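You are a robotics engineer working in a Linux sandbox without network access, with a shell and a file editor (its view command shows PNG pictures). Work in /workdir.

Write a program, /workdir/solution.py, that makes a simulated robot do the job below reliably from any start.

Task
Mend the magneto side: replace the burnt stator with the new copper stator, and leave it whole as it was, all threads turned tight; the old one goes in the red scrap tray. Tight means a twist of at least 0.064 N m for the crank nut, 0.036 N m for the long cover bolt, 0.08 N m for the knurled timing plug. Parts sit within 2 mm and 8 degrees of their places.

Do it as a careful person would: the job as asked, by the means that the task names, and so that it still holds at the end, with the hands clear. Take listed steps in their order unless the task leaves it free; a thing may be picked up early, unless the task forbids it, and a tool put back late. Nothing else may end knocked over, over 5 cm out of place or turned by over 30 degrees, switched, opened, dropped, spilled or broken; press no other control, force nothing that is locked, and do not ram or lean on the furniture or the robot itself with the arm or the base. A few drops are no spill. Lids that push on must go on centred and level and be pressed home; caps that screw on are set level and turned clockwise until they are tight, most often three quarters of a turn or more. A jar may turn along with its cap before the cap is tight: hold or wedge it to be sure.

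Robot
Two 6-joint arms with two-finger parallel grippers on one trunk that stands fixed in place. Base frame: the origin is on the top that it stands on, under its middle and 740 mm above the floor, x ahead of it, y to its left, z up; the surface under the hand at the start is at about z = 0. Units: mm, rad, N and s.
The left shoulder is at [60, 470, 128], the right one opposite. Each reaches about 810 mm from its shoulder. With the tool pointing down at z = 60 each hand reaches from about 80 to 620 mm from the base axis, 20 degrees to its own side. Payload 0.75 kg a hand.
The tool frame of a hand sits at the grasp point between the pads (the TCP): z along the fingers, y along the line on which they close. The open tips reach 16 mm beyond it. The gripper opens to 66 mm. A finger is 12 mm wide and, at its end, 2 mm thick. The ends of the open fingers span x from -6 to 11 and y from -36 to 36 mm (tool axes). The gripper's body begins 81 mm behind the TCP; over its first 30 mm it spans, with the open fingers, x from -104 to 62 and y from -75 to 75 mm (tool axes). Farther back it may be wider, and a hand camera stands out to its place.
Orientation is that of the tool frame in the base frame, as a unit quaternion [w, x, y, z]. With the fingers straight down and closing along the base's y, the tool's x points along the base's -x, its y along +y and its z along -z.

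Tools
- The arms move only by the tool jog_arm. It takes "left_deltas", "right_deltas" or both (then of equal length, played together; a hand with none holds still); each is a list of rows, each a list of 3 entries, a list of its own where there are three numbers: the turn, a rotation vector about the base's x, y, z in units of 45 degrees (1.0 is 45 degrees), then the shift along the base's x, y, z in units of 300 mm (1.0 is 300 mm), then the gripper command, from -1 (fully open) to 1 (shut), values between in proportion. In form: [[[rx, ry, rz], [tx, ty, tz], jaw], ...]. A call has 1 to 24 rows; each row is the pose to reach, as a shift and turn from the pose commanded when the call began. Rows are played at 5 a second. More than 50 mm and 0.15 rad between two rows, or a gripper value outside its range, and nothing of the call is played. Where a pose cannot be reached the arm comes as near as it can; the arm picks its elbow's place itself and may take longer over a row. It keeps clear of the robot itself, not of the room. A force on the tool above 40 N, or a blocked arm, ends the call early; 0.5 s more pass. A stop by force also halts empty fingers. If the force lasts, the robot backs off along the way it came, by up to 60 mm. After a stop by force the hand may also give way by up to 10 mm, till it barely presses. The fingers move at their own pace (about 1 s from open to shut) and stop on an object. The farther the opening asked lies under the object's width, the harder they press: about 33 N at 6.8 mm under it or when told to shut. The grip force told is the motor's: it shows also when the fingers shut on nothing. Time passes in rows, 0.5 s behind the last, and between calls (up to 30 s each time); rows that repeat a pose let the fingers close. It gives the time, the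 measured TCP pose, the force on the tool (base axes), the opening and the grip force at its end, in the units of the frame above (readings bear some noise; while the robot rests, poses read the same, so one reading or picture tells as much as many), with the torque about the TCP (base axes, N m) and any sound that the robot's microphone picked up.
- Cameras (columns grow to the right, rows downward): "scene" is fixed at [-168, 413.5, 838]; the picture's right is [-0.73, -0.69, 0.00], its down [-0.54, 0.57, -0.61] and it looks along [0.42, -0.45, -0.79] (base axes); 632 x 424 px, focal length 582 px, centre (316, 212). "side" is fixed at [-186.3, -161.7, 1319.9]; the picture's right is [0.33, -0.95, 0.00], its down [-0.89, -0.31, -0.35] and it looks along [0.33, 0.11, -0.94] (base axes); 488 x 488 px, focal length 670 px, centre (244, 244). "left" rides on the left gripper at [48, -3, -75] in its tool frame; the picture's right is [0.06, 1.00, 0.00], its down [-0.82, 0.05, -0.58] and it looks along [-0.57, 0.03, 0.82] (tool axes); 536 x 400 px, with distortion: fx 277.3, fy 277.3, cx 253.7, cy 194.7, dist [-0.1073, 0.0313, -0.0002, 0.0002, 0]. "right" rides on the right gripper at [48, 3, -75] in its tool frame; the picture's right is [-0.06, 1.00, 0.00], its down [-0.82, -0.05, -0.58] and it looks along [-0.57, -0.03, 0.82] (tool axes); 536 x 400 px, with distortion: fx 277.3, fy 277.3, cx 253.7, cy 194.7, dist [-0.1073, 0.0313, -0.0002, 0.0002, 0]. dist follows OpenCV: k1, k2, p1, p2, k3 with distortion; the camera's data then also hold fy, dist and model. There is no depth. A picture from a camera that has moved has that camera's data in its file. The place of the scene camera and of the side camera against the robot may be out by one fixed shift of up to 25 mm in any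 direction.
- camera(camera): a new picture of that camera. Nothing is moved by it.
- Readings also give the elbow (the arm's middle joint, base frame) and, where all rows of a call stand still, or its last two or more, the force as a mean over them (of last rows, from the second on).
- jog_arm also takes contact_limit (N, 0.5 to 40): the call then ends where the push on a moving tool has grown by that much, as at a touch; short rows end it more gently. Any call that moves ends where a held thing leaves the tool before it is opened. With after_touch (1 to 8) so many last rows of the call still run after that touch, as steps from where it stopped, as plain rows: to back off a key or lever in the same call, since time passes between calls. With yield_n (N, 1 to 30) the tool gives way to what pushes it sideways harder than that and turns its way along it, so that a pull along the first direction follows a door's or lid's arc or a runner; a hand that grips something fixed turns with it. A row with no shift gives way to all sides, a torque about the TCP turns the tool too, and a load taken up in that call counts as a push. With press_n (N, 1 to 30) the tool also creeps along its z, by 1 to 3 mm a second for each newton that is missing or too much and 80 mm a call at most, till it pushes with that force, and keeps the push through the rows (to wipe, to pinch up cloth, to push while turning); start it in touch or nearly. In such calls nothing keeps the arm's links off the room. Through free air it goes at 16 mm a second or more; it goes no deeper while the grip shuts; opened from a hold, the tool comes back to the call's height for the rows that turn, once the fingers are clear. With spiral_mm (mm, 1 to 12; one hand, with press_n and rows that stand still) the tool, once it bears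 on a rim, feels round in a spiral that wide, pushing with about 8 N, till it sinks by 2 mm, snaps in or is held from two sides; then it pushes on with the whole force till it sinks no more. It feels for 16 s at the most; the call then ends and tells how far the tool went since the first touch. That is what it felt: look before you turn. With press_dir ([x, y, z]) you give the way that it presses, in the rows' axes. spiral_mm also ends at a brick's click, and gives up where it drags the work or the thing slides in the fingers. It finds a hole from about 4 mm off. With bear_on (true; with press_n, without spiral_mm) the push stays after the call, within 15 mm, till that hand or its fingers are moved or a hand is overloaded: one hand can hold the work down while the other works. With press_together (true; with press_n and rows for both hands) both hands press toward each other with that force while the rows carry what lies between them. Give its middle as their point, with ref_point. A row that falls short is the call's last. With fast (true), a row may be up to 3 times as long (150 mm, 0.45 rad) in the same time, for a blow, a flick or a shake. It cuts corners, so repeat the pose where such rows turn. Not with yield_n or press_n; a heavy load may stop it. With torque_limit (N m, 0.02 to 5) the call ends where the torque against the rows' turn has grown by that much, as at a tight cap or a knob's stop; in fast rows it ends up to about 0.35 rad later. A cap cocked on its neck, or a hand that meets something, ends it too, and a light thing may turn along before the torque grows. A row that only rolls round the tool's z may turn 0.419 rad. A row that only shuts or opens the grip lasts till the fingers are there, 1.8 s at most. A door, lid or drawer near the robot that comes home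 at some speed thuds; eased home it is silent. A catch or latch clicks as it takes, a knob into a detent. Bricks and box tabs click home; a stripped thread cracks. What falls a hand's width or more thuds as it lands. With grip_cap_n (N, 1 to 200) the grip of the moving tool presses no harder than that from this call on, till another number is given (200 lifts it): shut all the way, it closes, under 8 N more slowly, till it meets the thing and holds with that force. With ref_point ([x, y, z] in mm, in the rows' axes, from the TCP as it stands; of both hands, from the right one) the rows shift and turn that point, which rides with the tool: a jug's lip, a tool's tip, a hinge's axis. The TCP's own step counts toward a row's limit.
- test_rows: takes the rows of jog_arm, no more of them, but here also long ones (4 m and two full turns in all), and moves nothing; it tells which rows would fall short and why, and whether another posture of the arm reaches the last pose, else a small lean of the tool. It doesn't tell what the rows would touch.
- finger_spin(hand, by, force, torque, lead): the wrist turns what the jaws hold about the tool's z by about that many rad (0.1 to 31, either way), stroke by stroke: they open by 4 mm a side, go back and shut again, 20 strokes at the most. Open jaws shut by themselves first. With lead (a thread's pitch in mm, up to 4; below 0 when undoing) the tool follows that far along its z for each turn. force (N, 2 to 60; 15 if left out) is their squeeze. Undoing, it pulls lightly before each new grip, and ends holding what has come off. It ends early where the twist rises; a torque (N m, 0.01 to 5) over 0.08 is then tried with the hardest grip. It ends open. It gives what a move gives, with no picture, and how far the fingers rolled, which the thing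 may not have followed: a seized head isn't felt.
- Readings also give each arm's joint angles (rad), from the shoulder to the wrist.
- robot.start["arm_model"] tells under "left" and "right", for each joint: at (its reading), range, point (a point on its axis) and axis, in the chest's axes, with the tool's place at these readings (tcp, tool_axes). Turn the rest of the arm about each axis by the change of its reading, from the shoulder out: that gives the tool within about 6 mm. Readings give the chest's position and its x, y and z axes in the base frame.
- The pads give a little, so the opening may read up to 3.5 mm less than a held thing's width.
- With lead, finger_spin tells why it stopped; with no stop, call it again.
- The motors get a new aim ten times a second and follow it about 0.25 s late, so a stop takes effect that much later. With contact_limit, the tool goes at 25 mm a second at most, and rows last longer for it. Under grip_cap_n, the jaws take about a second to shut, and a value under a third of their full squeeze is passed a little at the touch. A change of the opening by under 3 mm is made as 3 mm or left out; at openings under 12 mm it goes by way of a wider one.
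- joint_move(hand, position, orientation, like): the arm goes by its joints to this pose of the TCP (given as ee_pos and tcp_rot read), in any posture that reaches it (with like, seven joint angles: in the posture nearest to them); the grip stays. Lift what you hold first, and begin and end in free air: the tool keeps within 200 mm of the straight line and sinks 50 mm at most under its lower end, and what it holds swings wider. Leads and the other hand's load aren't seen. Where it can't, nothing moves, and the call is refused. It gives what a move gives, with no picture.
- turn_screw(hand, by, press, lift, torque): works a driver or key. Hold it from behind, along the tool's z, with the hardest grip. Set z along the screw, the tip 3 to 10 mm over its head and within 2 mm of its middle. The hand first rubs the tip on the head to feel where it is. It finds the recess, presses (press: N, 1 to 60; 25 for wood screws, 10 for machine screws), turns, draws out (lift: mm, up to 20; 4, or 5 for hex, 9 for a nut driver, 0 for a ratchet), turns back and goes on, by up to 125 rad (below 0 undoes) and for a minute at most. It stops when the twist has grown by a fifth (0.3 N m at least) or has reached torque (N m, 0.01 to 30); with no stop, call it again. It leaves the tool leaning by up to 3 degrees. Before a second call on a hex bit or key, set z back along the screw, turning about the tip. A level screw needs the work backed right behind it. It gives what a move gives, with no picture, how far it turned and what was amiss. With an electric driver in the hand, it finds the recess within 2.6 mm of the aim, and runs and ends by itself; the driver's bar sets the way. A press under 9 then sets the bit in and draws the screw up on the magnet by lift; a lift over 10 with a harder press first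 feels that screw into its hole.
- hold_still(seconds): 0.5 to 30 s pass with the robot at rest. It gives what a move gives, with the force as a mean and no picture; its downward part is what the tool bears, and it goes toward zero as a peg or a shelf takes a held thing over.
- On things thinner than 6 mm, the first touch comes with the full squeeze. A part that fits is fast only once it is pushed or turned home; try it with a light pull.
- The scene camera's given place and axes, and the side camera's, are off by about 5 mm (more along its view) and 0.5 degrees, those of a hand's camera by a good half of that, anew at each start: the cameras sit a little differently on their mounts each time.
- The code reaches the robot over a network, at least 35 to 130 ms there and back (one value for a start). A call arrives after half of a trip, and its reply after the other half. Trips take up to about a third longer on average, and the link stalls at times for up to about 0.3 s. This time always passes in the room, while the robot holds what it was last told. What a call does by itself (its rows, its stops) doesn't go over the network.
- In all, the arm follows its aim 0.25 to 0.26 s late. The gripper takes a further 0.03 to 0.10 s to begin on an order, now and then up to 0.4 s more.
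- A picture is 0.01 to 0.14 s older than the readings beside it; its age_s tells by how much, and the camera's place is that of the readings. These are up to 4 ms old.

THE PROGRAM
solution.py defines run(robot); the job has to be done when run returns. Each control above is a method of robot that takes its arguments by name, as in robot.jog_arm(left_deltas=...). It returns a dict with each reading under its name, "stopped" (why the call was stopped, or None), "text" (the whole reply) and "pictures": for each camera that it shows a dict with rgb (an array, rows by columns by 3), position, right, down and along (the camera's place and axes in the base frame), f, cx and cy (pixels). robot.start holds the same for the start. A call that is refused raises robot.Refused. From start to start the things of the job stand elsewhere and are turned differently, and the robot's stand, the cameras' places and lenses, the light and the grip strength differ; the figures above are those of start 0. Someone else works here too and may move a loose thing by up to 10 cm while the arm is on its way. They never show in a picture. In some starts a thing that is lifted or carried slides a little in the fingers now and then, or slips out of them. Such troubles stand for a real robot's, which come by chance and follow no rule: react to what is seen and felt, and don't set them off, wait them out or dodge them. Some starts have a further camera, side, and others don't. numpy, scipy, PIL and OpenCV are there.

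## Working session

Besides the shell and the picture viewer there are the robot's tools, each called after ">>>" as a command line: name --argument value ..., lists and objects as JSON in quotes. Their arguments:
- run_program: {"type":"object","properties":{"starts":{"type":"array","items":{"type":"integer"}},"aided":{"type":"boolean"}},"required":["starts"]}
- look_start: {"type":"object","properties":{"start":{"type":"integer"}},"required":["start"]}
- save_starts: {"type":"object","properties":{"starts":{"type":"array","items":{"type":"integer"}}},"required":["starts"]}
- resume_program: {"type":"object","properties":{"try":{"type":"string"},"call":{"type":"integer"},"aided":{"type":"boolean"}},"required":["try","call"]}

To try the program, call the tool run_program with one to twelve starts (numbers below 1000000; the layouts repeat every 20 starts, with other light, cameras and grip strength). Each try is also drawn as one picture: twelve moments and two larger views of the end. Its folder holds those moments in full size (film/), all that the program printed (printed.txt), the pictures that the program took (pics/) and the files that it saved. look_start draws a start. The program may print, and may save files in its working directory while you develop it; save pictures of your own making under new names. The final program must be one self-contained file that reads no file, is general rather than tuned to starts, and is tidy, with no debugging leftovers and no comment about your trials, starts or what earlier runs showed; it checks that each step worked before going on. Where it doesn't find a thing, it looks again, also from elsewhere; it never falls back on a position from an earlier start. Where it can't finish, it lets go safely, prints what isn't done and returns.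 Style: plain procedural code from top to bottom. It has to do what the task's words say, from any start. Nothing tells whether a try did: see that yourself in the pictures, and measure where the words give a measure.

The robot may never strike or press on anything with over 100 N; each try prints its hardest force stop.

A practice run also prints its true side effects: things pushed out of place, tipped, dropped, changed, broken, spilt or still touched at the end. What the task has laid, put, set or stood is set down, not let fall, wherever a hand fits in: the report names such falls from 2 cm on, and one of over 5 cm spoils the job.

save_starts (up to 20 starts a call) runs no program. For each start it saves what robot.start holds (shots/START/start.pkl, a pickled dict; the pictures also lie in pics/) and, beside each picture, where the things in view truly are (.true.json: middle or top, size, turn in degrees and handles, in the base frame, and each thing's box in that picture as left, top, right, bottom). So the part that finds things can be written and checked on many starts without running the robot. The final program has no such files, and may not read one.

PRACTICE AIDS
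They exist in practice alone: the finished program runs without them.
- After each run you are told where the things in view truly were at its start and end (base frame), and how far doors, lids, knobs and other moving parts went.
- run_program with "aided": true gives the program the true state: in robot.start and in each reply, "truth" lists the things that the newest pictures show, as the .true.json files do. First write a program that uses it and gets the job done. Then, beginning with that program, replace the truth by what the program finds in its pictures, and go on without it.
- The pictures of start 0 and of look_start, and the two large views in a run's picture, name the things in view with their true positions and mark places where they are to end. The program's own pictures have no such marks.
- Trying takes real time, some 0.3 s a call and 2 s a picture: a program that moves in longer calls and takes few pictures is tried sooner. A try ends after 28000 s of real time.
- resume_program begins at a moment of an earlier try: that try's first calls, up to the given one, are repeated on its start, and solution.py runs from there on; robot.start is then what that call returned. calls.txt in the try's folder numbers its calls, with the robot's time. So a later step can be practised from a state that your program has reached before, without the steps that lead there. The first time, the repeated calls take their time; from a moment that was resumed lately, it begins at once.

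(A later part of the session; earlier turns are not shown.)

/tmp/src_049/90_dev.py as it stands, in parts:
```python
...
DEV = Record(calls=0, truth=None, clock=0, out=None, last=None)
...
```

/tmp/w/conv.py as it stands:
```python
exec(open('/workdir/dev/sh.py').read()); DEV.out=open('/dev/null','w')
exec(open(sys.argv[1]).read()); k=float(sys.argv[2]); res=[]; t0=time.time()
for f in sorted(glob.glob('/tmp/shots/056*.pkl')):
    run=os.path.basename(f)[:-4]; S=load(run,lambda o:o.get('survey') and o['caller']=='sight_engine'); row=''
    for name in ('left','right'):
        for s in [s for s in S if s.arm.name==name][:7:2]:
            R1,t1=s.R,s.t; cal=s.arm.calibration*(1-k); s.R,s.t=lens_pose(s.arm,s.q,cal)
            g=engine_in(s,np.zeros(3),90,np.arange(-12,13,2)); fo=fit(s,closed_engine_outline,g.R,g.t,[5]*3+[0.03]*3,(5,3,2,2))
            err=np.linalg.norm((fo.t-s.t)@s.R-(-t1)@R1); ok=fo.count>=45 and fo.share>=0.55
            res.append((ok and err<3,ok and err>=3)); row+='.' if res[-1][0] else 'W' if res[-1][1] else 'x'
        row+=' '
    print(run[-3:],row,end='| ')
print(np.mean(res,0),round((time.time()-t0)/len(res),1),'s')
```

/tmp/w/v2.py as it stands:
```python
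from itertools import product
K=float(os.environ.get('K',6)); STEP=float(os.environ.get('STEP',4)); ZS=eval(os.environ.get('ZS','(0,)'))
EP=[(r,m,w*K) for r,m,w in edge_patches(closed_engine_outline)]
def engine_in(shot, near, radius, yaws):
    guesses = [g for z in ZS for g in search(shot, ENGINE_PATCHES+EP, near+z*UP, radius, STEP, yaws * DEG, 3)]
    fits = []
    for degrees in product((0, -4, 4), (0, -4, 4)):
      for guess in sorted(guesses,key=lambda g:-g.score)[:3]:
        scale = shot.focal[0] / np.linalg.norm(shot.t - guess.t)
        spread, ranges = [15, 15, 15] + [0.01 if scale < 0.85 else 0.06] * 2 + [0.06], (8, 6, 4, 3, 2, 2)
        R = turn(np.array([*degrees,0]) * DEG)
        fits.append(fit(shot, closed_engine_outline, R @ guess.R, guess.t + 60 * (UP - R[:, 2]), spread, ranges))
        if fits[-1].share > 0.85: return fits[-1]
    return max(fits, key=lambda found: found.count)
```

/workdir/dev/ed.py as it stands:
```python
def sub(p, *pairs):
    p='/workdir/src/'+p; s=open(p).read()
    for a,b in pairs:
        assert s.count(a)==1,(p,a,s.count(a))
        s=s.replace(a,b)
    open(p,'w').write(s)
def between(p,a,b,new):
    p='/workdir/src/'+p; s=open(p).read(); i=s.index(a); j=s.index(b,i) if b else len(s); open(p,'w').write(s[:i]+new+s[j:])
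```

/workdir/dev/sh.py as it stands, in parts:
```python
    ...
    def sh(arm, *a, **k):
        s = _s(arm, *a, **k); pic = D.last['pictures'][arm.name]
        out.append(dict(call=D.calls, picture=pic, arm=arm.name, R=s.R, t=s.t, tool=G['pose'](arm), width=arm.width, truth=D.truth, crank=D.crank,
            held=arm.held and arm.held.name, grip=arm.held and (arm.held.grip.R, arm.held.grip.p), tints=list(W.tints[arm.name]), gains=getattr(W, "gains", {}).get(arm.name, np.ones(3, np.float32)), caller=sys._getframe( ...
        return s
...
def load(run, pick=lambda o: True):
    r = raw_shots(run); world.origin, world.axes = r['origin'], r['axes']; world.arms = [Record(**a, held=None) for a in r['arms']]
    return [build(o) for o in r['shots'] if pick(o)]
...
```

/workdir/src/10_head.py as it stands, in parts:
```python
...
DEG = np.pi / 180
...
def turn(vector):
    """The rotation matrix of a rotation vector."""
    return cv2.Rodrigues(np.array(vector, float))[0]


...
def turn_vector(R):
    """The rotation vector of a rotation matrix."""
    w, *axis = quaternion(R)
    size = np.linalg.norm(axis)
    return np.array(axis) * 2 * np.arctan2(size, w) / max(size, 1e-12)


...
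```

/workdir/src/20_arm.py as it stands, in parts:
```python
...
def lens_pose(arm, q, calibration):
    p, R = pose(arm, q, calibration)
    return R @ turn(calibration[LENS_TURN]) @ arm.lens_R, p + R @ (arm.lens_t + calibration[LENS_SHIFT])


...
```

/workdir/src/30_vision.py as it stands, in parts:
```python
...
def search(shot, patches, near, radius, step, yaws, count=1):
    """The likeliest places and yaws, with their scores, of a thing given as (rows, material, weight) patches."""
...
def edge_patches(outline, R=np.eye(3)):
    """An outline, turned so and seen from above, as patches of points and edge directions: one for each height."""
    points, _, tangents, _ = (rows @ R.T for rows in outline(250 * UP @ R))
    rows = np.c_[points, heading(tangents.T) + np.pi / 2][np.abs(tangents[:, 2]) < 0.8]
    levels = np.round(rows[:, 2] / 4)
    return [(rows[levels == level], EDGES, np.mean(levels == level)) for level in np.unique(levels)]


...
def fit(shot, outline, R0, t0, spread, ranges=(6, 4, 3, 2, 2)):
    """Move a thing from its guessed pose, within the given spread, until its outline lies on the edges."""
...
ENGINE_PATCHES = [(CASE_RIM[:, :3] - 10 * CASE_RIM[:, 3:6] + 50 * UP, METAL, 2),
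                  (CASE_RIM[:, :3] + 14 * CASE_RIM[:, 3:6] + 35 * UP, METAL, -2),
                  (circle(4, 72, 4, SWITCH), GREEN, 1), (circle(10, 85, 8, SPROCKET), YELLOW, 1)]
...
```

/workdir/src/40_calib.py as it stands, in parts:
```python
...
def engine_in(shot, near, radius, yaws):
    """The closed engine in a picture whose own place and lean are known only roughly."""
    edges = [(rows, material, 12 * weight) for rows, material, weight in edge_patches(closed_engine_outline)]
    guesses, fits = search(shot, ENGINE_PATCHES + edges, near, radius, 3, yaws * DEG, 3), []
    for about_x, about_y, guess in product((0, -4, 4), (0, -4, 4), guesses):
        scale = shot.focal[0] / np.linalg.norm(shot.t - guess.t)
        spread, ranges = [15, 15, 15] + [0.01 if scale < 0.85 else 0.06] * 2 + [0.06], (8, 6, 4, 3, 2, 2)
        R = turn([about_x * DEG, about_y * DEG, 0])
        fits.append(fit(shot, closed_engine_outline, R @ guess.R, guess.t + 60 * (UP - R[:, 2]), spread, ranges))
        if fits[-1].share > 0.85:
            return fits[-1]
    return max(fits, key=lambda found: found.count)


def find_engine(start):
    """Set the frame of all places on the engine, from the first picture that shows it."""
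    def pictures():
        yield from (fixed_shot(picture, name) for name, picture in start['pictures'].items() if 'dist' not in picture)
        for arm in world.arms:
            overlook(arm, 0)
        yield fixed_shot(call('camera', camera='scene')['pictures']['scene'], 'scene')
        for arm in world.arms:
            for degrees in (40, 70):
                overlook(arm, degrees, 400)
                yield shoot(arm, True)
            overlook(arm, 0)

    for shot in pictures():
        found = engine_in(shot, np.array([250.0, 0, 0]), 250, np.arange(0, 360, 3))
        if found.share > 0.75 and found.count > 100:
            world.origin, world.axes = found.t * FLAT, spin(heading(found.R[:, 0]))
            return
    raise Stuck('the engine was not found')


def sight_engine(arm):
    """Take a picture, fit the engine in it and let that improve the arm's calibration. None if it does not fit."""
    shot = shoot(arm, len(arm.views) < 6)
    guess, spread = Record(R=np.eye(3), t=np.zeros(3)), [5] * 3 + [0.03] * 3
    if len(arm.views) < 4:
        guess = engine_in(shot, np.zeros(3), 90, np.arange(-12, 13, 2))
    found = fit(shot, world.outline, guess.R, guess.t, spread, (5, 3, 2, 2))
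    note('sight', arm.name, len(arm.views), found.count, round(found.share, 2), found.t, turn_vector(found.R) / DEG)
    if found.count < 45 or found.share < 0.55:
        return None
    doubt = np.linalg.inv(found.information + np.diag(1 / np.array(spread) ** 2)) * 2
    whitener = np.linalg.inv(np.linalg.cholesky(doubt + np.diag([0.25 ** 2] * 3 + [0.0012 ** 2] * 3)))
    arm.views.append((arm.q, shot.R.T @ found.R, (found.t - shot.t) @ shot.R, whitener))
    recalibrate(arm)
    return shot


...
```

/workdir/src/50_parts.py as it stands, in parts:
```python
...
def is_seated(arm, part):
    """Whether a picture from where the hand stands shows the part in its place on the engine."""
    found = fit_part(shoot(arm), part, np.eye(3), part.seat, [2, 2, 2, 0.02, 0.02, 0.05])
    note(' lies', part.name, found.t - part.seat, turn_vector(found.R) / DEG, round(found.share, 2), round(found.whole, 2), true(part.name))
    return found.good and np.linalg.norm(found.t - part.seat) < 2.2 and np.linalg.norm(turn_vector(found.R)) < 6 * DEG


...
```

```bash
cd /workdir; cat src/55_threads.py src/60_job.py
```

```text
# ---------------------------------------------------------------- threads

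# For each kind: the TCP's height when it is tight, the pitch and the length of the thread, the opening
# to come with, the widths that the fingers may then show, their squeeze in N and the twist to reach in N m.
BOLT = Record(name='cover bolt', z=135, pitch=1.0, length=6.5, opening=20, widths=(8, 12), squeeze=22, twist=0.14)
NUT = Record(name='crank nut', z=115.5, pitch=1.25, length=7.2, opening=32, widths=(15, 19.5), squeeze=30, twist=0.19)
PLUG = Record(name='timing plug', z=145, pitch=0.0, length=0.0, opening=44, widths=(26, 31.5), squeeze=200, twist=0.2)
WRIST_STIFFNESS = 10.0


def stroke_ends(arm, p):
    """The angles of the last joint at the clockwise and anticlockwise end of a stroke that clears the pole."""
    ends = []
    for way in (-arm.side, arm.side):
        angles = way * np.linspace(0, ROLL_END, 28)
        ends.append(angles[np.cumprod([clears_pole(p, upright(arm, p, angle)) for angle in angles]).sum() - 1])
    return ends


def come_over(arm, p):
    """Come above a head with open fingers and check the calibration there."""
    jaws(arm, 66)
    travel(arm, p + 45 * UP, leaning(arm, p + 45 * UP, upright(arm, p)))
    sight_engine(arm)


def take_head(arm, kind, p, angle, squeeze):
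    """Roll back to the start of a stroke and shut the middle of the pads on a head."""
    R = upright(arm, p, angle)
    for _ in range(4):
        if arm.width < kind.widths[0]:
            rise(arm, 25)
        jaws(arm, kind.opening)
        roll(arm, angle)
        at = p - 2 * R[:, 0]
        if pose(arm)[0][2] > p[2] + 15:
            go(arm, at + 14 * UP, R, within=1.5, height_within=2.5)
            glide(arm, at, R)
        settle(arm, at, R, 1.0, 1.3)
        jaws(arm, 0, grip_cap_n=squeeze)
        if kind.widths[0] < arm.width < kind.widths[1]:
            return
        note('MISS', kind.name, arm.width, pose(arm)[0], at)
        p = p + (1 if arm.width > kind.widths[0] else -1) * UP
        leave_head(arm, kind)
        come_over(arm, p)
    raise Stuck(f'the fingers do not find the {kind.name}')


def leave_head(arm, kind):
    if arm.width > kind.widths[0]:
        jaws(arm, kind.opening)
    rise(arm, 35)
    roll(arm, 0)


def unscrew(arm, kind, middle, undone=0.0):
    """Undo a thread, out by so much already, until a light pull shows that it is free. Ends holding the head."""
    low = middle + kind.z * UP
    tight_end, loose_end = stroke_ends(arm, low)
    come_over(arm, low)
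    for _ in range(24):
        take_head(arm, kind, low + min(undone, kind.length) * UP, tight_end, 200)
        roll(arm, loose_end)
        if arm.width < kind.widths[0]:
            continue
        undone += kind.pitch * abs(arm.q[5] - tight_end) / (2 * np.pi)
        if undone > kind.length + 0.5 * kind.pitch:
            z = pose(arm)[0][2]
            rise(arm, 8)
            note('pull', kind.name, round(undone, 1), round(pose(arm)[0][2] - z, 1), arm.width, true(kind.name))
            if pose(arm)[0][2] > z + 4.5 and kind.widths[0] < arm.width:
                return
            swing(arm, arm.q)
    raise Stuck(f'the {kind.name} does not come free')


def wring(arm, kind):
    """Turn on in small steps until the wrist's lag shows the wanted twist. Whether it got there."""
    for _ in range(10):
        roll(arm, arm.aim[5] - arm.side * 0.01)
        twist = arm.side * (arm.q[5] - arm.aim[5]) * WRIST_STIFFNESS
        note(' twist', round(twist, 2), DEV.last[arm.name + '_moment'][2], arm.width, arm.q[5] / DEG)
        if not kind.widths[0] < arm.width < kind.widths[1]:
            break
        if twist > kind.twist:
            roll(arm, arm.q[5])
            return True
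    return False


def tighten(arm, kind, middle):
    """Do a thread up stroke by stroke until it has run in and takes the wanted twist."""
    low = middle + kind.z * UP
    tight_end, loose_end = stroke_ends(arm, low)
    left = kind.length
    for _ in range(20):
        take_head(arm, kind, low + max(left, 0) * UP, loose_end if kind.length else 0, kind.squeeze)
        begun = arm.q[5]
        stopped = not kind.length or roll(arm, tight_end, 0.4 if left > 1.7 else 0.15, torque_limit=0.08)['stopped']
        left -= kind.pitch * abs(arm.q[5] - begun) / (2 * np.pi)
        if stopped and arm.width > kind.widths[0] and wring(arm, kind):
            note('tight', kind.name, 'left', round(left, 1), true(kind.name))
            leave_head(arm, kind)
            if left > 2:
                raise Stuck(f'the {kind.name} jams before it has run in')
            return
    raise Stuck(f'the {kind.name} does not get tight')


# ---------------------------------------------------------------- the job

TRAY_PATCHES = [(square(50, 8), RED, 1), (square(50, 8), BENCH, -1), (square(72, 20), RED, -1),
                (square(72, 20), BENCH, 1), *edge_patches(lambda eye: visible([square(62, 22)], eye))]


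def spot_tray(shot, near, radius, step):
    """The likeliest place of the scrap tray in a picture, leaving out what a held stator hides."""
    if shot.arm.held:
        shot = without(shot, circle(44, -8, 16) + pose(shot.arm)[0])
    return search(shot, TRAY_PATCHES, near * FLAT, radius, step, np.arange(0, 90, 5) * DEG)[0]


def look_round(shots):
    """Add pictures of the bench to these until they show the tray and the new stator. Gives the places of both."""
    yaws = np.arange(0, 360, 10) * DEG
    for radius in (240, 300, 360):
        for arm in world.arms:
            for degrees in (70, 35, -30, 0):
                overlook(arm, degrees, radius)
                shots.append(shoot(arm, True))
        map_bench(shots)
        tray = max((spot_tray(shot, shot.t, 280, 4) for shot in shots), key=lambda guess: guess.score)
        copper = max((search(shot, COPPER_PATCHES, shot.t * FLAT, 280, 4, yaws)[0] for shot in shots),
                     key=lambda guess: guess.score)
        note('tray', tray.t, tray.score, 'copper', copper.t, copper.score, true('red tray'), true('copper'))
        if tray.score > 0.4 and copper.score > 0.25:
            return tray.t, copper.t
    raise Stuck('the scrap tray or the copper stator was not found')


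def survey(robot):
    """Calibrate the arms, map the bench, find the tray and the new stator and choose places for the parts."""
    begin(robot)
    find_engine(robot.start)
    for arm in world.arms:
        overlook(arm, 0)
    shots, parts = [], world.parts
    for arm in world.arms:
        shots += calibrate(arm)
        overlook(arm, 0)
    tray, copper = look_round(shots)
    world.tray = parts.burnt.spot = tray
    parts.copper.t = parts.copper.spot = copper
    parts.copper.placed = True
    world.room = np.minimum(world.room, around(tray) - 75)
    empty = np.where(around(copper) < 90, np.minimum(FROM_ENGINE, world.headroom), world.room)
    world.room = np.minimum(world.room, around(copper) - 45)
    choose_spots([parts.washer, parts.nut, parts.flywheel, parts.cover], [tray, copper])
    world.room = np.float32(empty)


def bolts_in_turn():
    """The bolts, with those first that the other arm than the one for the crank has to turn."""
    return sorted(BOLTS, key=lambda bolt: nearest_arm(bolt) is world.arm)


def undo_bolts(undone=0.0):
    """The loose bolts stay in their sleeves in the cover."""
    for bolt in bolts_in_turn():
        arm = nearest_arm(bolt)
        unscrew(arm, BOLT, bolt, undone)
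        rise(arm, -7)
        leave_head(arm, BOLT)


def take_off_cover():
    """The cover is carried by its timing plug."""
    put_aside(world.parts.cover)
    world.outline = open_engine_outline
    jaws(world.arm, 66)
    world.overviews = take_overviews()


def take_off_nut():
    arm, nut = world.arm, world.parts.nut
    unscrew(arm, NUT, CRANK)
    shut_on(arm, nut, choose_grip(arm, nut, [(np.eye(3), nut.spot)]))
    nut.mounted = False
    put_aside(nut)


def find_tray(arm):
    """Look for the tray anew, since it may have been moved."""
    for angle in (0, 2, -2):
        tray = spot_tray(look_at(arm, world.tray, 300, angle, CRANK), world.tray, 200, 2)
        note('tray', tray.t, tray.score, true('red tray'))
        if tray.score > (0.3 if arm.held else 0.5):
            world.tray = world.parts.burnt.spot = tray.t
            return
    raise Stuck('the scrap tray was not found')


def scrap_burnt_stator():
    """Pull the burnt stator off, set it down in the tray and see that it lies there."""
    arm, stator = nearest_arm(world.tray), world.parts.burnt

    def deliver():
        for _ in range(3):
            travel(arm, *tool_at(stator.grip, np.eye(3), world.tray, 32))
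            tray = spot_tray(shoot(arm), world.tray, 130, 2)
            note('tray', tray.t, tray.score, true('red tray'))
            if tray.score > 0.15 and span(tray.t - world.tray) < 22:
                break
            find_tray(arm)
        set_down(arm, world.tray + 4 * UP)
        rise(arm, 20)
        if not spot_part(shoot(arm), stator, [(world.tray + 4 * UP, 22)], False):
            raise Lost('the burnt stator does not lie in the tray')

    jaws(arm, 66)
    find_tray(arm)
    handle(arm, stator, (np.eye(3), world.tray), deliver)


def fit_copper_stator():
    """Set the copper stator on its place and press ever harder until it is heard to snap home."""
    stator = world.parts.copper
    arm = nearest_arm(stator.t)

    def deliver():
        world.snapped = False
        thread_on(arm, stator, 19, 1, 3)
        q = arm.q
        for newtons in (8, 12, 15, 18, 21, 24):
            if not world.snapped:
                press(arm, q, newtons)
                note(' press', newtons, pose(arm)[0], DEV.last[arm.name + '_force'], true('copper'))
        if not world.snapped:
            raise Stuck('the copper stator does not snap home')
        let_go_in_place(arm, stator)

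    grip = choose_grip(arm, stator, [(np.eye(3), stator.seat)])
    jaws(arm, 66)
    travel(arm, *tool_at(grip, np.eye(3), stator.seat, 55))
    sight_engine(arm)
    handle(arm, stator, (np.eye(3), stator.seat), deliver)


def let_go_in_place(arm, part):
    """Let go of a part on the engine and see that it sits in its place."""
    release(arm, part.opening)
    rise(arm, 45)
    jaws(arm, 66)
    if not is_seated(arm, part):
        raise Lost(f'the {part.name} does not sit in its place')
    part.R, part.t, part.mounted = np.eye(3), part.seat, True


def refit(part, guided):
    def deliver():
        thread_on(world.arm, part, guided, 0, 3)
        let_go_in_place(world.arm, part)

    handle(world.arm, part, (np.eye(3), part.seat), deliver)


def refit_flywheel():
    refit(world.parts.flywheel, 33)


def refit_washer():
    """The washer may catch on the thread, down which it slides once it is let go. A pinch shows it in place."""
    arm, washer = world.arm, world.parts.washer

    def deliver():
        thread_on(arm, washer, 18, 0, 14)
        release(arm, washer.opening)
        for height in (0.5, 1.3, -0.3, 2.1):
            go(arm, *tool_at(washer.grip, np.eye(3), washer.seat, height), height_within=0.7)
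            jaws(arm, 0)
            note(' pinch', arm.width, pose(arm)[0], true('washer'))
            there = washer.widths[0] < arm.width < washer.widths[1]
            jaws(arm, washer.opening)
            if there:
                washer.t, washer.mounted = washer.seat, True
                return rise(arm, 40)
        raise Lost('the washer is not on the crank')

    handle(arm, washer, (np.eye(3), washer.seat), deliver)


def refit_nut():
    """Set the nut on its thread with the wrist at the start of a stroke, and do it up."""
    arm, nut = world.arm, world.parts.nut

    def deliver():
        axes = upright(arm, CRANK, stroke_ends(arm, CRANK)[1]) @ nut.grip.R.T
        thread_on(arm, nut, 8.8, 0, 4.8, spin(heading(axes[:, 0])))
        release(arm, 24)

    handle(arm, nut, (np.eye(3), nut.seat), deliver)
    tighten(arm, NUT, CRANK)


def refit_cover():
    refit(world.parts.cover, 15)
    world.outline = closed_engine_outline


def tighten_bolts():
    for bolt in bolts_in_turn():
        come_over(nearest_arm(bolt), bolt + BOLT.z * UP)
        tighten(nearest_arm(bolt), BOLT, bolt)


def tighten_plug():
    come_over(world.arm, PLUG.z * UP)
    tighten(world.arm, PLUG, CRANK)


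def stand_clear():
    """Set down what is still held, open the fingers and take both hands away."""
    for arm in world.arms:
        if arm.held and span(pose(arm)[0]) > 20:
            p, R = tool_at(arm.held.grip, np.eye(3), arm.held.spot)
            travel(arm, p + 25 * UP, R)
            lower(arm, p, R, 14)
        release(arm, max(arm.width, 40))
        if pose(arm)[0][2] < 180:
            rise(arm, 40)
        park(arm)


def run(robot):
    world.parts = parts = make_parts()
    steps = [('survey the bench', lambda: survey(robot)),
             ('undo the cover bolts', undo_bolts),
             ('take off the cover', take_off_cover),
             ('take off the crank nut', take_off_nut),
             ('take off the washer', lambda: put_aside(parts.washer)),
             ('take off the flywheel', lambda: put_aside(parts.flywheel)),
             ('put the burnt stator in the scrap tray', scrap_burnt_stator),
             ('fit the copper stator', fit_copper_stator),
             ('refit the flywheel', refit_flywheel),
             ('refit the washer', refit_washer),
             ('refit and tighten the crank nut', refit_nut),
             ('refit the cover', refit_cover),
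             ('tighten the cover bolts', tighten_bolts),
             ('tighten the timing plug', tighten_plug)]
    done = 0
    try:
        for name, step in steps:
            note('==', name)
            step()
            done += 1
        print('The stator is replaced and the engine is whole again.')
    except Exception as trouble:
        note('STUCK', trouble, traceback.format_exc())
        print(f'Stopped because {trouble}. Not done:', '; '.join(name for name, _ in steps[done:]))
    try:
        if done:
            stand_clear()
    except (Stuck, Lost, robot.Refused) as trouble:
        print(f'The hands are not clear, because {trouble}.')
```

```bash
cd /workdir; cat /tmp/w/fe0.txt; (K=12 STEP=3 timeout 500 python /tmp/w/conv.py /tmp/w/v2.py 1.5 > /tmp/w/c2.txt &); timeout 500 python /tmp/w/conv.py /tmp/w/v0.py 1; sleep 8; cat /tmp/w/c2.txt; sed -n 120,187p src/50_parts.py
```

```text
006 .... .... | 402 .... .... | 403 .... .... | 404 .... .... | 405 .... .... | 409 .... .... | 410 .Wx. .... | 411 .... .... | 412 .... .... | 414 .... .... | 415 .... .... | 418 .... .... | [0.98 0.01] 0.5 s
    if part.mark:
        R = max(R, R @ spin(np.pi), key=lambda R: search(shot, edge_patches(part.mark, R), t, 3, 1, [0])[0].score)
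    found = fit_part(shot, part, R, t, spread)
    found.good = found.whole > 0.55 and found.share > (0.75 if part.small and not part.fallen else 0.6)
    if 'stator' in part.name:
        thirds = [found.R @ spin(degrees * DEG) for degrees in (0, 120, 240)]
        found.R = max(thirds, key=lambda R: coppery(shot, R, found.t))
        found.good &= (coppery(shot, found.R, found.t) > 0.4) == (part.name == 'copper stator')
    return found


def other_parts(part):
    return [other for other in vars(world.parts).values() if other is not part]


def could_lie(part, t, level):
    """Whether something bears a part at this level there, and no other part is known to stand in its place."""
    if level > 10:
        borne = beyond_case(t) < 25 if level > 40 else span(t - world.tray) < 90
        return borne and not (part.small and span(t) < 40 and level < 60)
    return beyond_case(t) > 0 and all(span(t - other.t) > min(other.radius, 75)
                                      for other in other_parts(part) if other.placed)


def beside_case(shot, part, t):
    """The picture without the case, if this may hide some of a small part at the level of t."""
    return without(shot, CASE_RIM[:, :3] + 50 * UP) if part.small and t[2] < 10 else shot


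def spot_part(shot, part, places, fallen):
    """The best fit of a part on these level areas (middle, radius), standing or fallen in any way; or None."""
    guesses, part.fallen = [], fallen
    for middle, radius in places:
        view = beside_case(shot, part, middle)
        for R in part.falls if fallen else [np.eye(3)]:
            step, yaws = (3, np.arange(0, 360, 15) * DEG) if fallen else (2, part.yaws)
            for guess in search(view, edge_patches(part.outline, R), middle + hang(part, R) * UP, radius,
                                1.25 if part.small else step, yaws, 2):
                guess.R, guess.view = guess.R @ R, view
                if guess.score > 0.3 and could_lie(part, guess.t, middle[2]):
                    guesses.append(guess)
    guesses.sort(key=lambda guess: -guess.score)
    fits = [examine(guess.view, part, guess) for guess in guesses[:10 if fallen else 3]]
    for found in sorted(fits, key=lambda found: -found.whole)[:2]: note(' guess', part.name, found.t, round(heading(found.R[:, 0]) / DEG, 1), 't', round(np.arccos(min(1, found.R[2, 2])) / DEG), round(found.share, 2), round(found.whole, 2), found.count, found.good)
    return max((found for found in fits if found.good), key=lambda found: found.whole, default=None)


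def take_overviews():
    """Pictures along the ways of the nut and the washer, which are too plain to be told by shape if they fall."""
    targets = (60 * UP, world.parts.nut.spot, world.parts.washer.spot)
    return [look_at(world.arm, target, 300, angle, CRANK) for target in targets for angle in (-1.5, 1.5)]


def changes(part):
    """The places where new overviews differ most from the first ones, other than by the work done since."""
    grid = level_grid(part.spot / 2, 160, 2, 0)
    grid[..., 2] = np.where(span(grid.T).T < 50, 82.5, np.where(beyond_case(grid) < 0, 50.5, 0))
    known = [np.vstack([circle(other.radius + 15, z, 12, other.spot) for z in (0, other.top)])
             for other in other_parts(part)] + [np.vstack([circle(16, z, 12) for z in (92, 112)])]
    change = np.zeros(grid.shape[:2], np.float32)
    for old, new in zip(world.overviews, take_overviews()):
        (before, then), (after, now) = ([sample(layer, project(shot, grid)) for layer in (shot.channels, shot.clear)]
                                        for shot in (old, without(new, *known)))
        unexplained = after - np.clip(after, cv2.erode(before, None), cv2.dilate(before, None))
        difference = np.minimum(np.linalg.norm(unexplained, axis=2), 0.1) * cv2.erode(then * now, None, iterations=3)
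        change = np.maximum(change, cv2.GaussianBlur(difference, (0, 0), 3))
    change *= ramp(off_way(grid, part.spot), 240, 40) * ramp(on_map(world.headroom, grid), 30, 60)
    for _ in range(4):
```

```bash
cd /workdir; sleep 30; cat /tmp/w/fe0.txt /tmp/w/c2.txt; ps aux | grep "python /tmp" | head -3; cat > /tmp/w/c410.py <<'E'
exec(open('/workdir/dev/sh.py').read()); DEV.out=open('/dev/null','w')
S=load('056_410',lambda o:o.get('survey') and o['caller']=='sight_engine'); ims=[]
print(S[0].arm.calibration)
for s in [s for s in S if s.arm.name=='left'][:7]:
    R1,t1=s.R,s.t; s.R,s.t=lens_pose(s.arm,s.q,s.arm.calibration*0)
    R=s.R@R1.T; t=s.t-R@t1
    g=engine_in(s,np.zeros(3),90,np.arange(-12,13,2)); fo=fit(s,closed_engine_outline,g.R,g.t,[5]*3+[0.03]*3,(5,3,2,2))
    ft=fit(s,closed_engine_outline,R,t,[5]*3+[0.03]*3,(5,3,2,2))
    print(s.call,'true',t,turn_vector(R)/DEG,ft.share,ft.count,'| got',fo.t,turn_vector(fo.R)/DEG,round(fo.share,2),fo.count)
E
python /tmp/w/c410.py
```

```text
006 .... .... | 402 .... .... | 403 ..x. .... | 404 .... .... | 405 .... ...x | 409 .... .... | 410 .xxx .... | 411 .... .... | 412 .... .... | 414 .... .... | 415 .... .... | 418 .... .... | [0.95 0.  ] 0.6 s
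agent    16091  0.0  0.0   7696  3260 ?        S    12:22   0:00 timeout 570 python /tmp/w/fe.py /tmp/w/v0.py 0 1
agent    16169  0.0  0.0   4320  2640 ?        S    12:25   0:00 grep python /tmpTraceback (most recent call last):
  File "/tmp/w/c410.py", line 2, in <module>
    S=load('056_410',lambda o:o.get('survey') and o['caller']=='sight_engine'); ims=[]
  File "<string>", line 30, in load
  File "<string>", line 6, in raw_shots
FileNotFoundError: [Errno 2] No such file or directory: '/workdir/runs/056_410/solution.py'
```

```bash
cd /workdir; ls runs | tail -13; ls /tmp/shots | tail -13 | tr '\n' ' '; ps aux | sort -k3 -n -r | head -4 | cut -c1-160; sed -i "s/056_410/$(ls runs | grep '^056.*410')/" /tmp/w/c410.py; python /tmp/w/c410.py; cat /tmp/w/fe0.txt
```

```text
050_start1009
056_start1006
056_start402
056_start403
056_start404
056_start405
056_start409
056_start410
056_start411
056_start412
056_start414
056_start415
056_start418
root         1  0.6  0.3  67268 14672 ?        S<Ll Dec27   5:21 /process_api --firecracker-init --addr 0.0.0.0:2024 --max-ws-buffer-size 32768 --block-local-co
root      1384  0.4  0.0      0     0 ?        I    Dec27   3:38 [kdamond.0]
[-0.02 -0.    0.01  0.04 -0.04  0.08 -0.19 -2.86  1.17 -0.   -0.   -0.    0.01  0.01 -0.   17.83 -2.93 -0.05]
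6 true [24.32 19.54 -7.51] [ 3.88 -2.42 -5.07] 0.9288888888888889 209 | got [23.74 20.2  -7.65] [ 3.95 -2.46 -5.12] 0.93 210
8 true [ 20.21  16.89 -12.3 ] [ 4.48 -3.56 -5.42] 0.898936170212766 169 | got [27.48 38.34  0.47] [  3.05  -1.57 -10.12] 0.47 80
10 true [23.12 19.05 -7.33] [ 4.14 -2.36 -5.2 ] 0.9360730593607306 205 | got [25.58 19.88 -9.55] [ 1.93 -1.61 -6.77] 0.58 128
12 true [24.05 16.91 -5.25] [ 3.73 -2.68 -5.22] 0.9558823529411765 195 | got [23.89 17.81 -5.49] [ 3.91 -2.82 -5.2 ] 0.95 193
14 true [24.95 16.96 -5.3 ] [ 3.87 -2.57 -5.41] 0.9303482587064676 187 | got [29.61 26.14  1.96] [  0.8   -0.14 -11.68] 0.52 85
16 true [19.34 14.52 -5.21] [ 3.78 -2.47 -5.45] 0.9578313253012049 159 | got [19.8  15.09 -5.51] [ 3.9  -2.58 -5.4 ] 0.96 159
18 true [20.09 14.57 -5.57] [ 3.98 -2.43 -5.38] 0.8924050632911392 141 | got [20.38 14.89 -5.62] [ 3.94 -2.5  -5.33] 0.89 141
```

```bash
cd /workdir; cat /tmp/w/fe0.txt; cat runs/0{3,4,5}*/log.txt 2>/dev/null | grep " sight " | python -c "
import sys,numpy as np
r=[]
for l in sys.stdin:
    w=l.split(); i=w.index('sight'); r.append((int(w[i+2]),int(w[i+3]),float(w[i+4])))
r=np.array(r)
for n in range(8):
    s=r[r[:,0]==n][:,2]; print(n,len(s),np.histogram(s,[0,.45,.5,.55,.6,.65,.7,.75,.8,.85,.9,1.01])[0])
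s=r[r[:,0]>7][:,2]; print('>7',len(s),np.histogram(s,[0,.45,.5,.55,.6,.65,.7,.75,.8,.85,.9,1.01])[0])
"
```

```text
0 268 [ 30   6   2   0   3   8   2   0   0   6 211]
1 262 [ 17  11   4   5   5   3   0   2  30  45 140]
2 244 [  6   2   6   7   6   6   2   1   0  17 191]
3 278 [ 18  16  14   9   5   2   1   2   2   8 201]
4 234 [  2   1   1   0   0   0   0   0   3  17 210]
5 230 [  0   0   0   0   0   0   0   0   3  27 200]
6 222 [  0   0   0   0   0   0   0   0   1  27 194]
7 203 [  0   0   0   0   0   0   0   0  17  71 115]
>7 1154 [  3   0   0   6   7   2   5  36 146 241 708]
```

```bash
cd /workdir; cat /tmp/w/fe0.txt; cat > /tmp/w/v3.py <<'E'
N=int(os.environ.get('N',2))
def engine_in(shot, near, radius, yaws):
    """The closed engine in a picture whose own place and lean are known only roughly."""
    edges = [(rows, material, 12 * weight) for rows, material, weight in edge_patches(closed_engine_outline)]
    fits = []
    for about_x, about_y in product((0, -4, 4), (0, -4, 4)):
        R = turn([about_x * DEG, about_y * DEG, 0])
        righted = Record(**{**vars(shot), 'R': R.T @ shot.R, 't': shot.t @ R})
        for guess in search(righted, ENGINE_PATCHES + edges, near, radius, 3, yaws * DEG, N):
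            scale = shot.focal[0] / np.linalg.norm(shot.t - guess.t)
            spread, ranges = [15, 15, 15] + [0.01 if scale < 0.85 else 0.06] * 2 + [0.06], (8, 6, 4, 3, 2, 2)
            fits.append(fit(shot, closed_engine_outline, R @ guess.R, R @ guess.t, spread, ranges))
            if fits[-1].share > 0.85:
                return fits[-1]
    return max(fits, key=lambda found: found.count)
E
sed -i 's/fo.share>=0.55/fo.share>=0.72/' /tmp/w/conv.py
(timeout 500 python /tmp/w/conv.py /tmp/w/v3.py 1.5 > /tmp/w/c2.txt &); timeout 500 python /tmp/w/conv.py /tmp/w/v3.py 1; sleep 10; cat /tmp/w/c2.txt
```

```text
scene 120 ok 120 err max 20.482220800015497 yaw -1.1372969781294926 0.7794314690248642 share 0.7732793522267206 0.9376127885366445 count 191.0 time 0.7043558713333338 1.9067176260000025
side 120 ok 120 err max 17.679933552317706 yaw -0.3858922326258883 0.5185815176331172 share 0.8294314381270903 0.9384809975300773 count 214.0 time 0.668658546766666 1.8878777850000006
006 .... .... | 402 .... .... | 403 .... .... | 404 .... .... | 405 .... .... | 409 .... .... | 410 ...x .... | 411 .... .... | 412 .... .... | 414 .... .... | 415 .... .... | 418 .... .... | [0.99 0.  ] 0.4 s
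```

```bash
cd /workdir; sleep 5; cat /tmp/w/c2.txt;  (N=3 timeout 500 python /tmp/w/conv.py /tmp/w/v3.py 1.5 > /tmp/w/c3.txt &); N=3 timeout 500 python /tmp/w/conv.py /tmp/w/v3.py 1; sleep 15; cat /tmp/w/c3.txt
```

```text
006 .... .... | 402 .... .... | 403 .... .... | 404 .... .... | 405 .... ...x | 409 .... .... | 410 .xxx .... | 411 .... .... | 412 .... .... | 414 .... .... | 415 .... .... | 418 .... .... | [0.96 0.  ] 0.6 s
006 .... .... | 402 .... .... | 403 .... .... | 404 .... .... | 405 .... .... | 409 .... .... | 410 ...x .... | 411 .... .... | 412 .... .... | 414 .... .... | 415 .... .... | 418 .... .... | [0.99 0.  ] 0.4 s
```

```bash
cd /workdir; python - <<'E'
exec(open('dev/ed.py').read())
v=open('/tmp/w/v3.py').read().split('\n',1)[1].replace('yaws * DEG, N)','yaws * DEG, 2)').replace('edges = ...','')
between('40_calib.py','def engine_in(','def find_engine',v+'\n\n')
sub('40_calib.py',('''    guess, spread = Record(R=np.eye(3), t=np.zeros(3)), [5] * 3 + [0.03] * 3
    if len(arm.views) < 4:
        guess = engine_in(shot, np.zeros(3), 90, np.arange(-12, 13, 2))
''','''    guess, spread, least_share = Record(R=np.eye(3), t=np.zeros(3)), [5] * 3 + [0.03] * 3, 0.55
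    if len(arm.views) < 4:
        guess, least_share = engine_in(shot, np.zeros(3), 90, np.arange(-12, 13, 2)), 0.72
'''),('found.share < 0.55','found.share < least_share'))
sub('55_threads.py',('z=115.5','z=116.2'))
sub('50_parts.py',('< 6 * DEG','< 5.5 * DEG'))
E
sed -n 30,50p src/40_calib.py; (timeout 550 python /tmp/w/fe.py /tmp/w/v0.py 0 2 > /tmp/w/fe0.txt 2>&1 &) ; timeout 550 python /tmp/w/fe.py /tmp/w/v0.py 1 2 | tail -20; sleep 8; tail -20 /tmp/w/fe0.txt; ./build.sh
```

```text
        R = turn(-across * degrees * DEG) @ upright(arm, target, angle)
        p = target - R @ (distance * FREE_SIGHT + arm.lens_t)
        if np.allclose(leaning(arm, p, R), R):
            break
    return p, R


def engine_in(shot, near, radius, yaws):
    """The closed engine in a picture whose own place and lean are known only roughly."""
    edges = [(rows, material, 12 * weight) for rows, material, weight in edge_patches(closed_engine_outline)]
    fits = []
    for about_x, about_y in product((0, -4, 4), (0, -4, 4)):
        R = turn([about_x * DEG, about_y * DEG, 0])
        righted = Record(**{**vars(shot), 'R': R.T @ shot.R, 't': shot.t @ R})
        for guess in search(righted, ENGINE_PATCHES + edges, near, radius, 3, yaws * DEG, 2):
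            scale = shot.focal[0] / np.linalg.norm(shot.t - guess.t)
            spread, ranges = [15, 15, 15] + [0.01 if scale < 0.85 else 0.06] * 2 + [0.06], (8, 6, 4, 3, 2, 2)
            fits.append(fit(shot, closed_engine_outline, R @ guess.R, R @ guess.t, spread, ranges))
            if fits[-1].share > 0.85:
                return fits[-1]
    return max(fits, key=lambda found: found.count)
scene 60 ok 60 err max 20.482220800015497 yaw -0.5750045837191912 0.6202735754455174 share 0.7764227642276422 0.9269327164064006 count 191.0 time 0.97891882215 5.929337821000004
side 60 ok 60 err max 17.679933552317706 yaw -0.2986104775609028 0.4395634305064474 share 0.864963503649635 0.9400254517153614 count 237.0 time 0.61456124815 0.6746195189999895
scene 60 ok 60 err max 20.39746160662306 yaw -1.1372969781294926 0.7794314690248642 share 0.8024691358024691 0.9403322878697975 count 195.0 time 0.7696885999666665 5.831745011999999
side 60 ok 60 err max 12.60560887825551 yaw -0.3858922326258883 0.5185815176331172 share 0.8260869565217391 0.9366816834242427 count 214.0 time 0.7744948582666661 5.869564155999996
```

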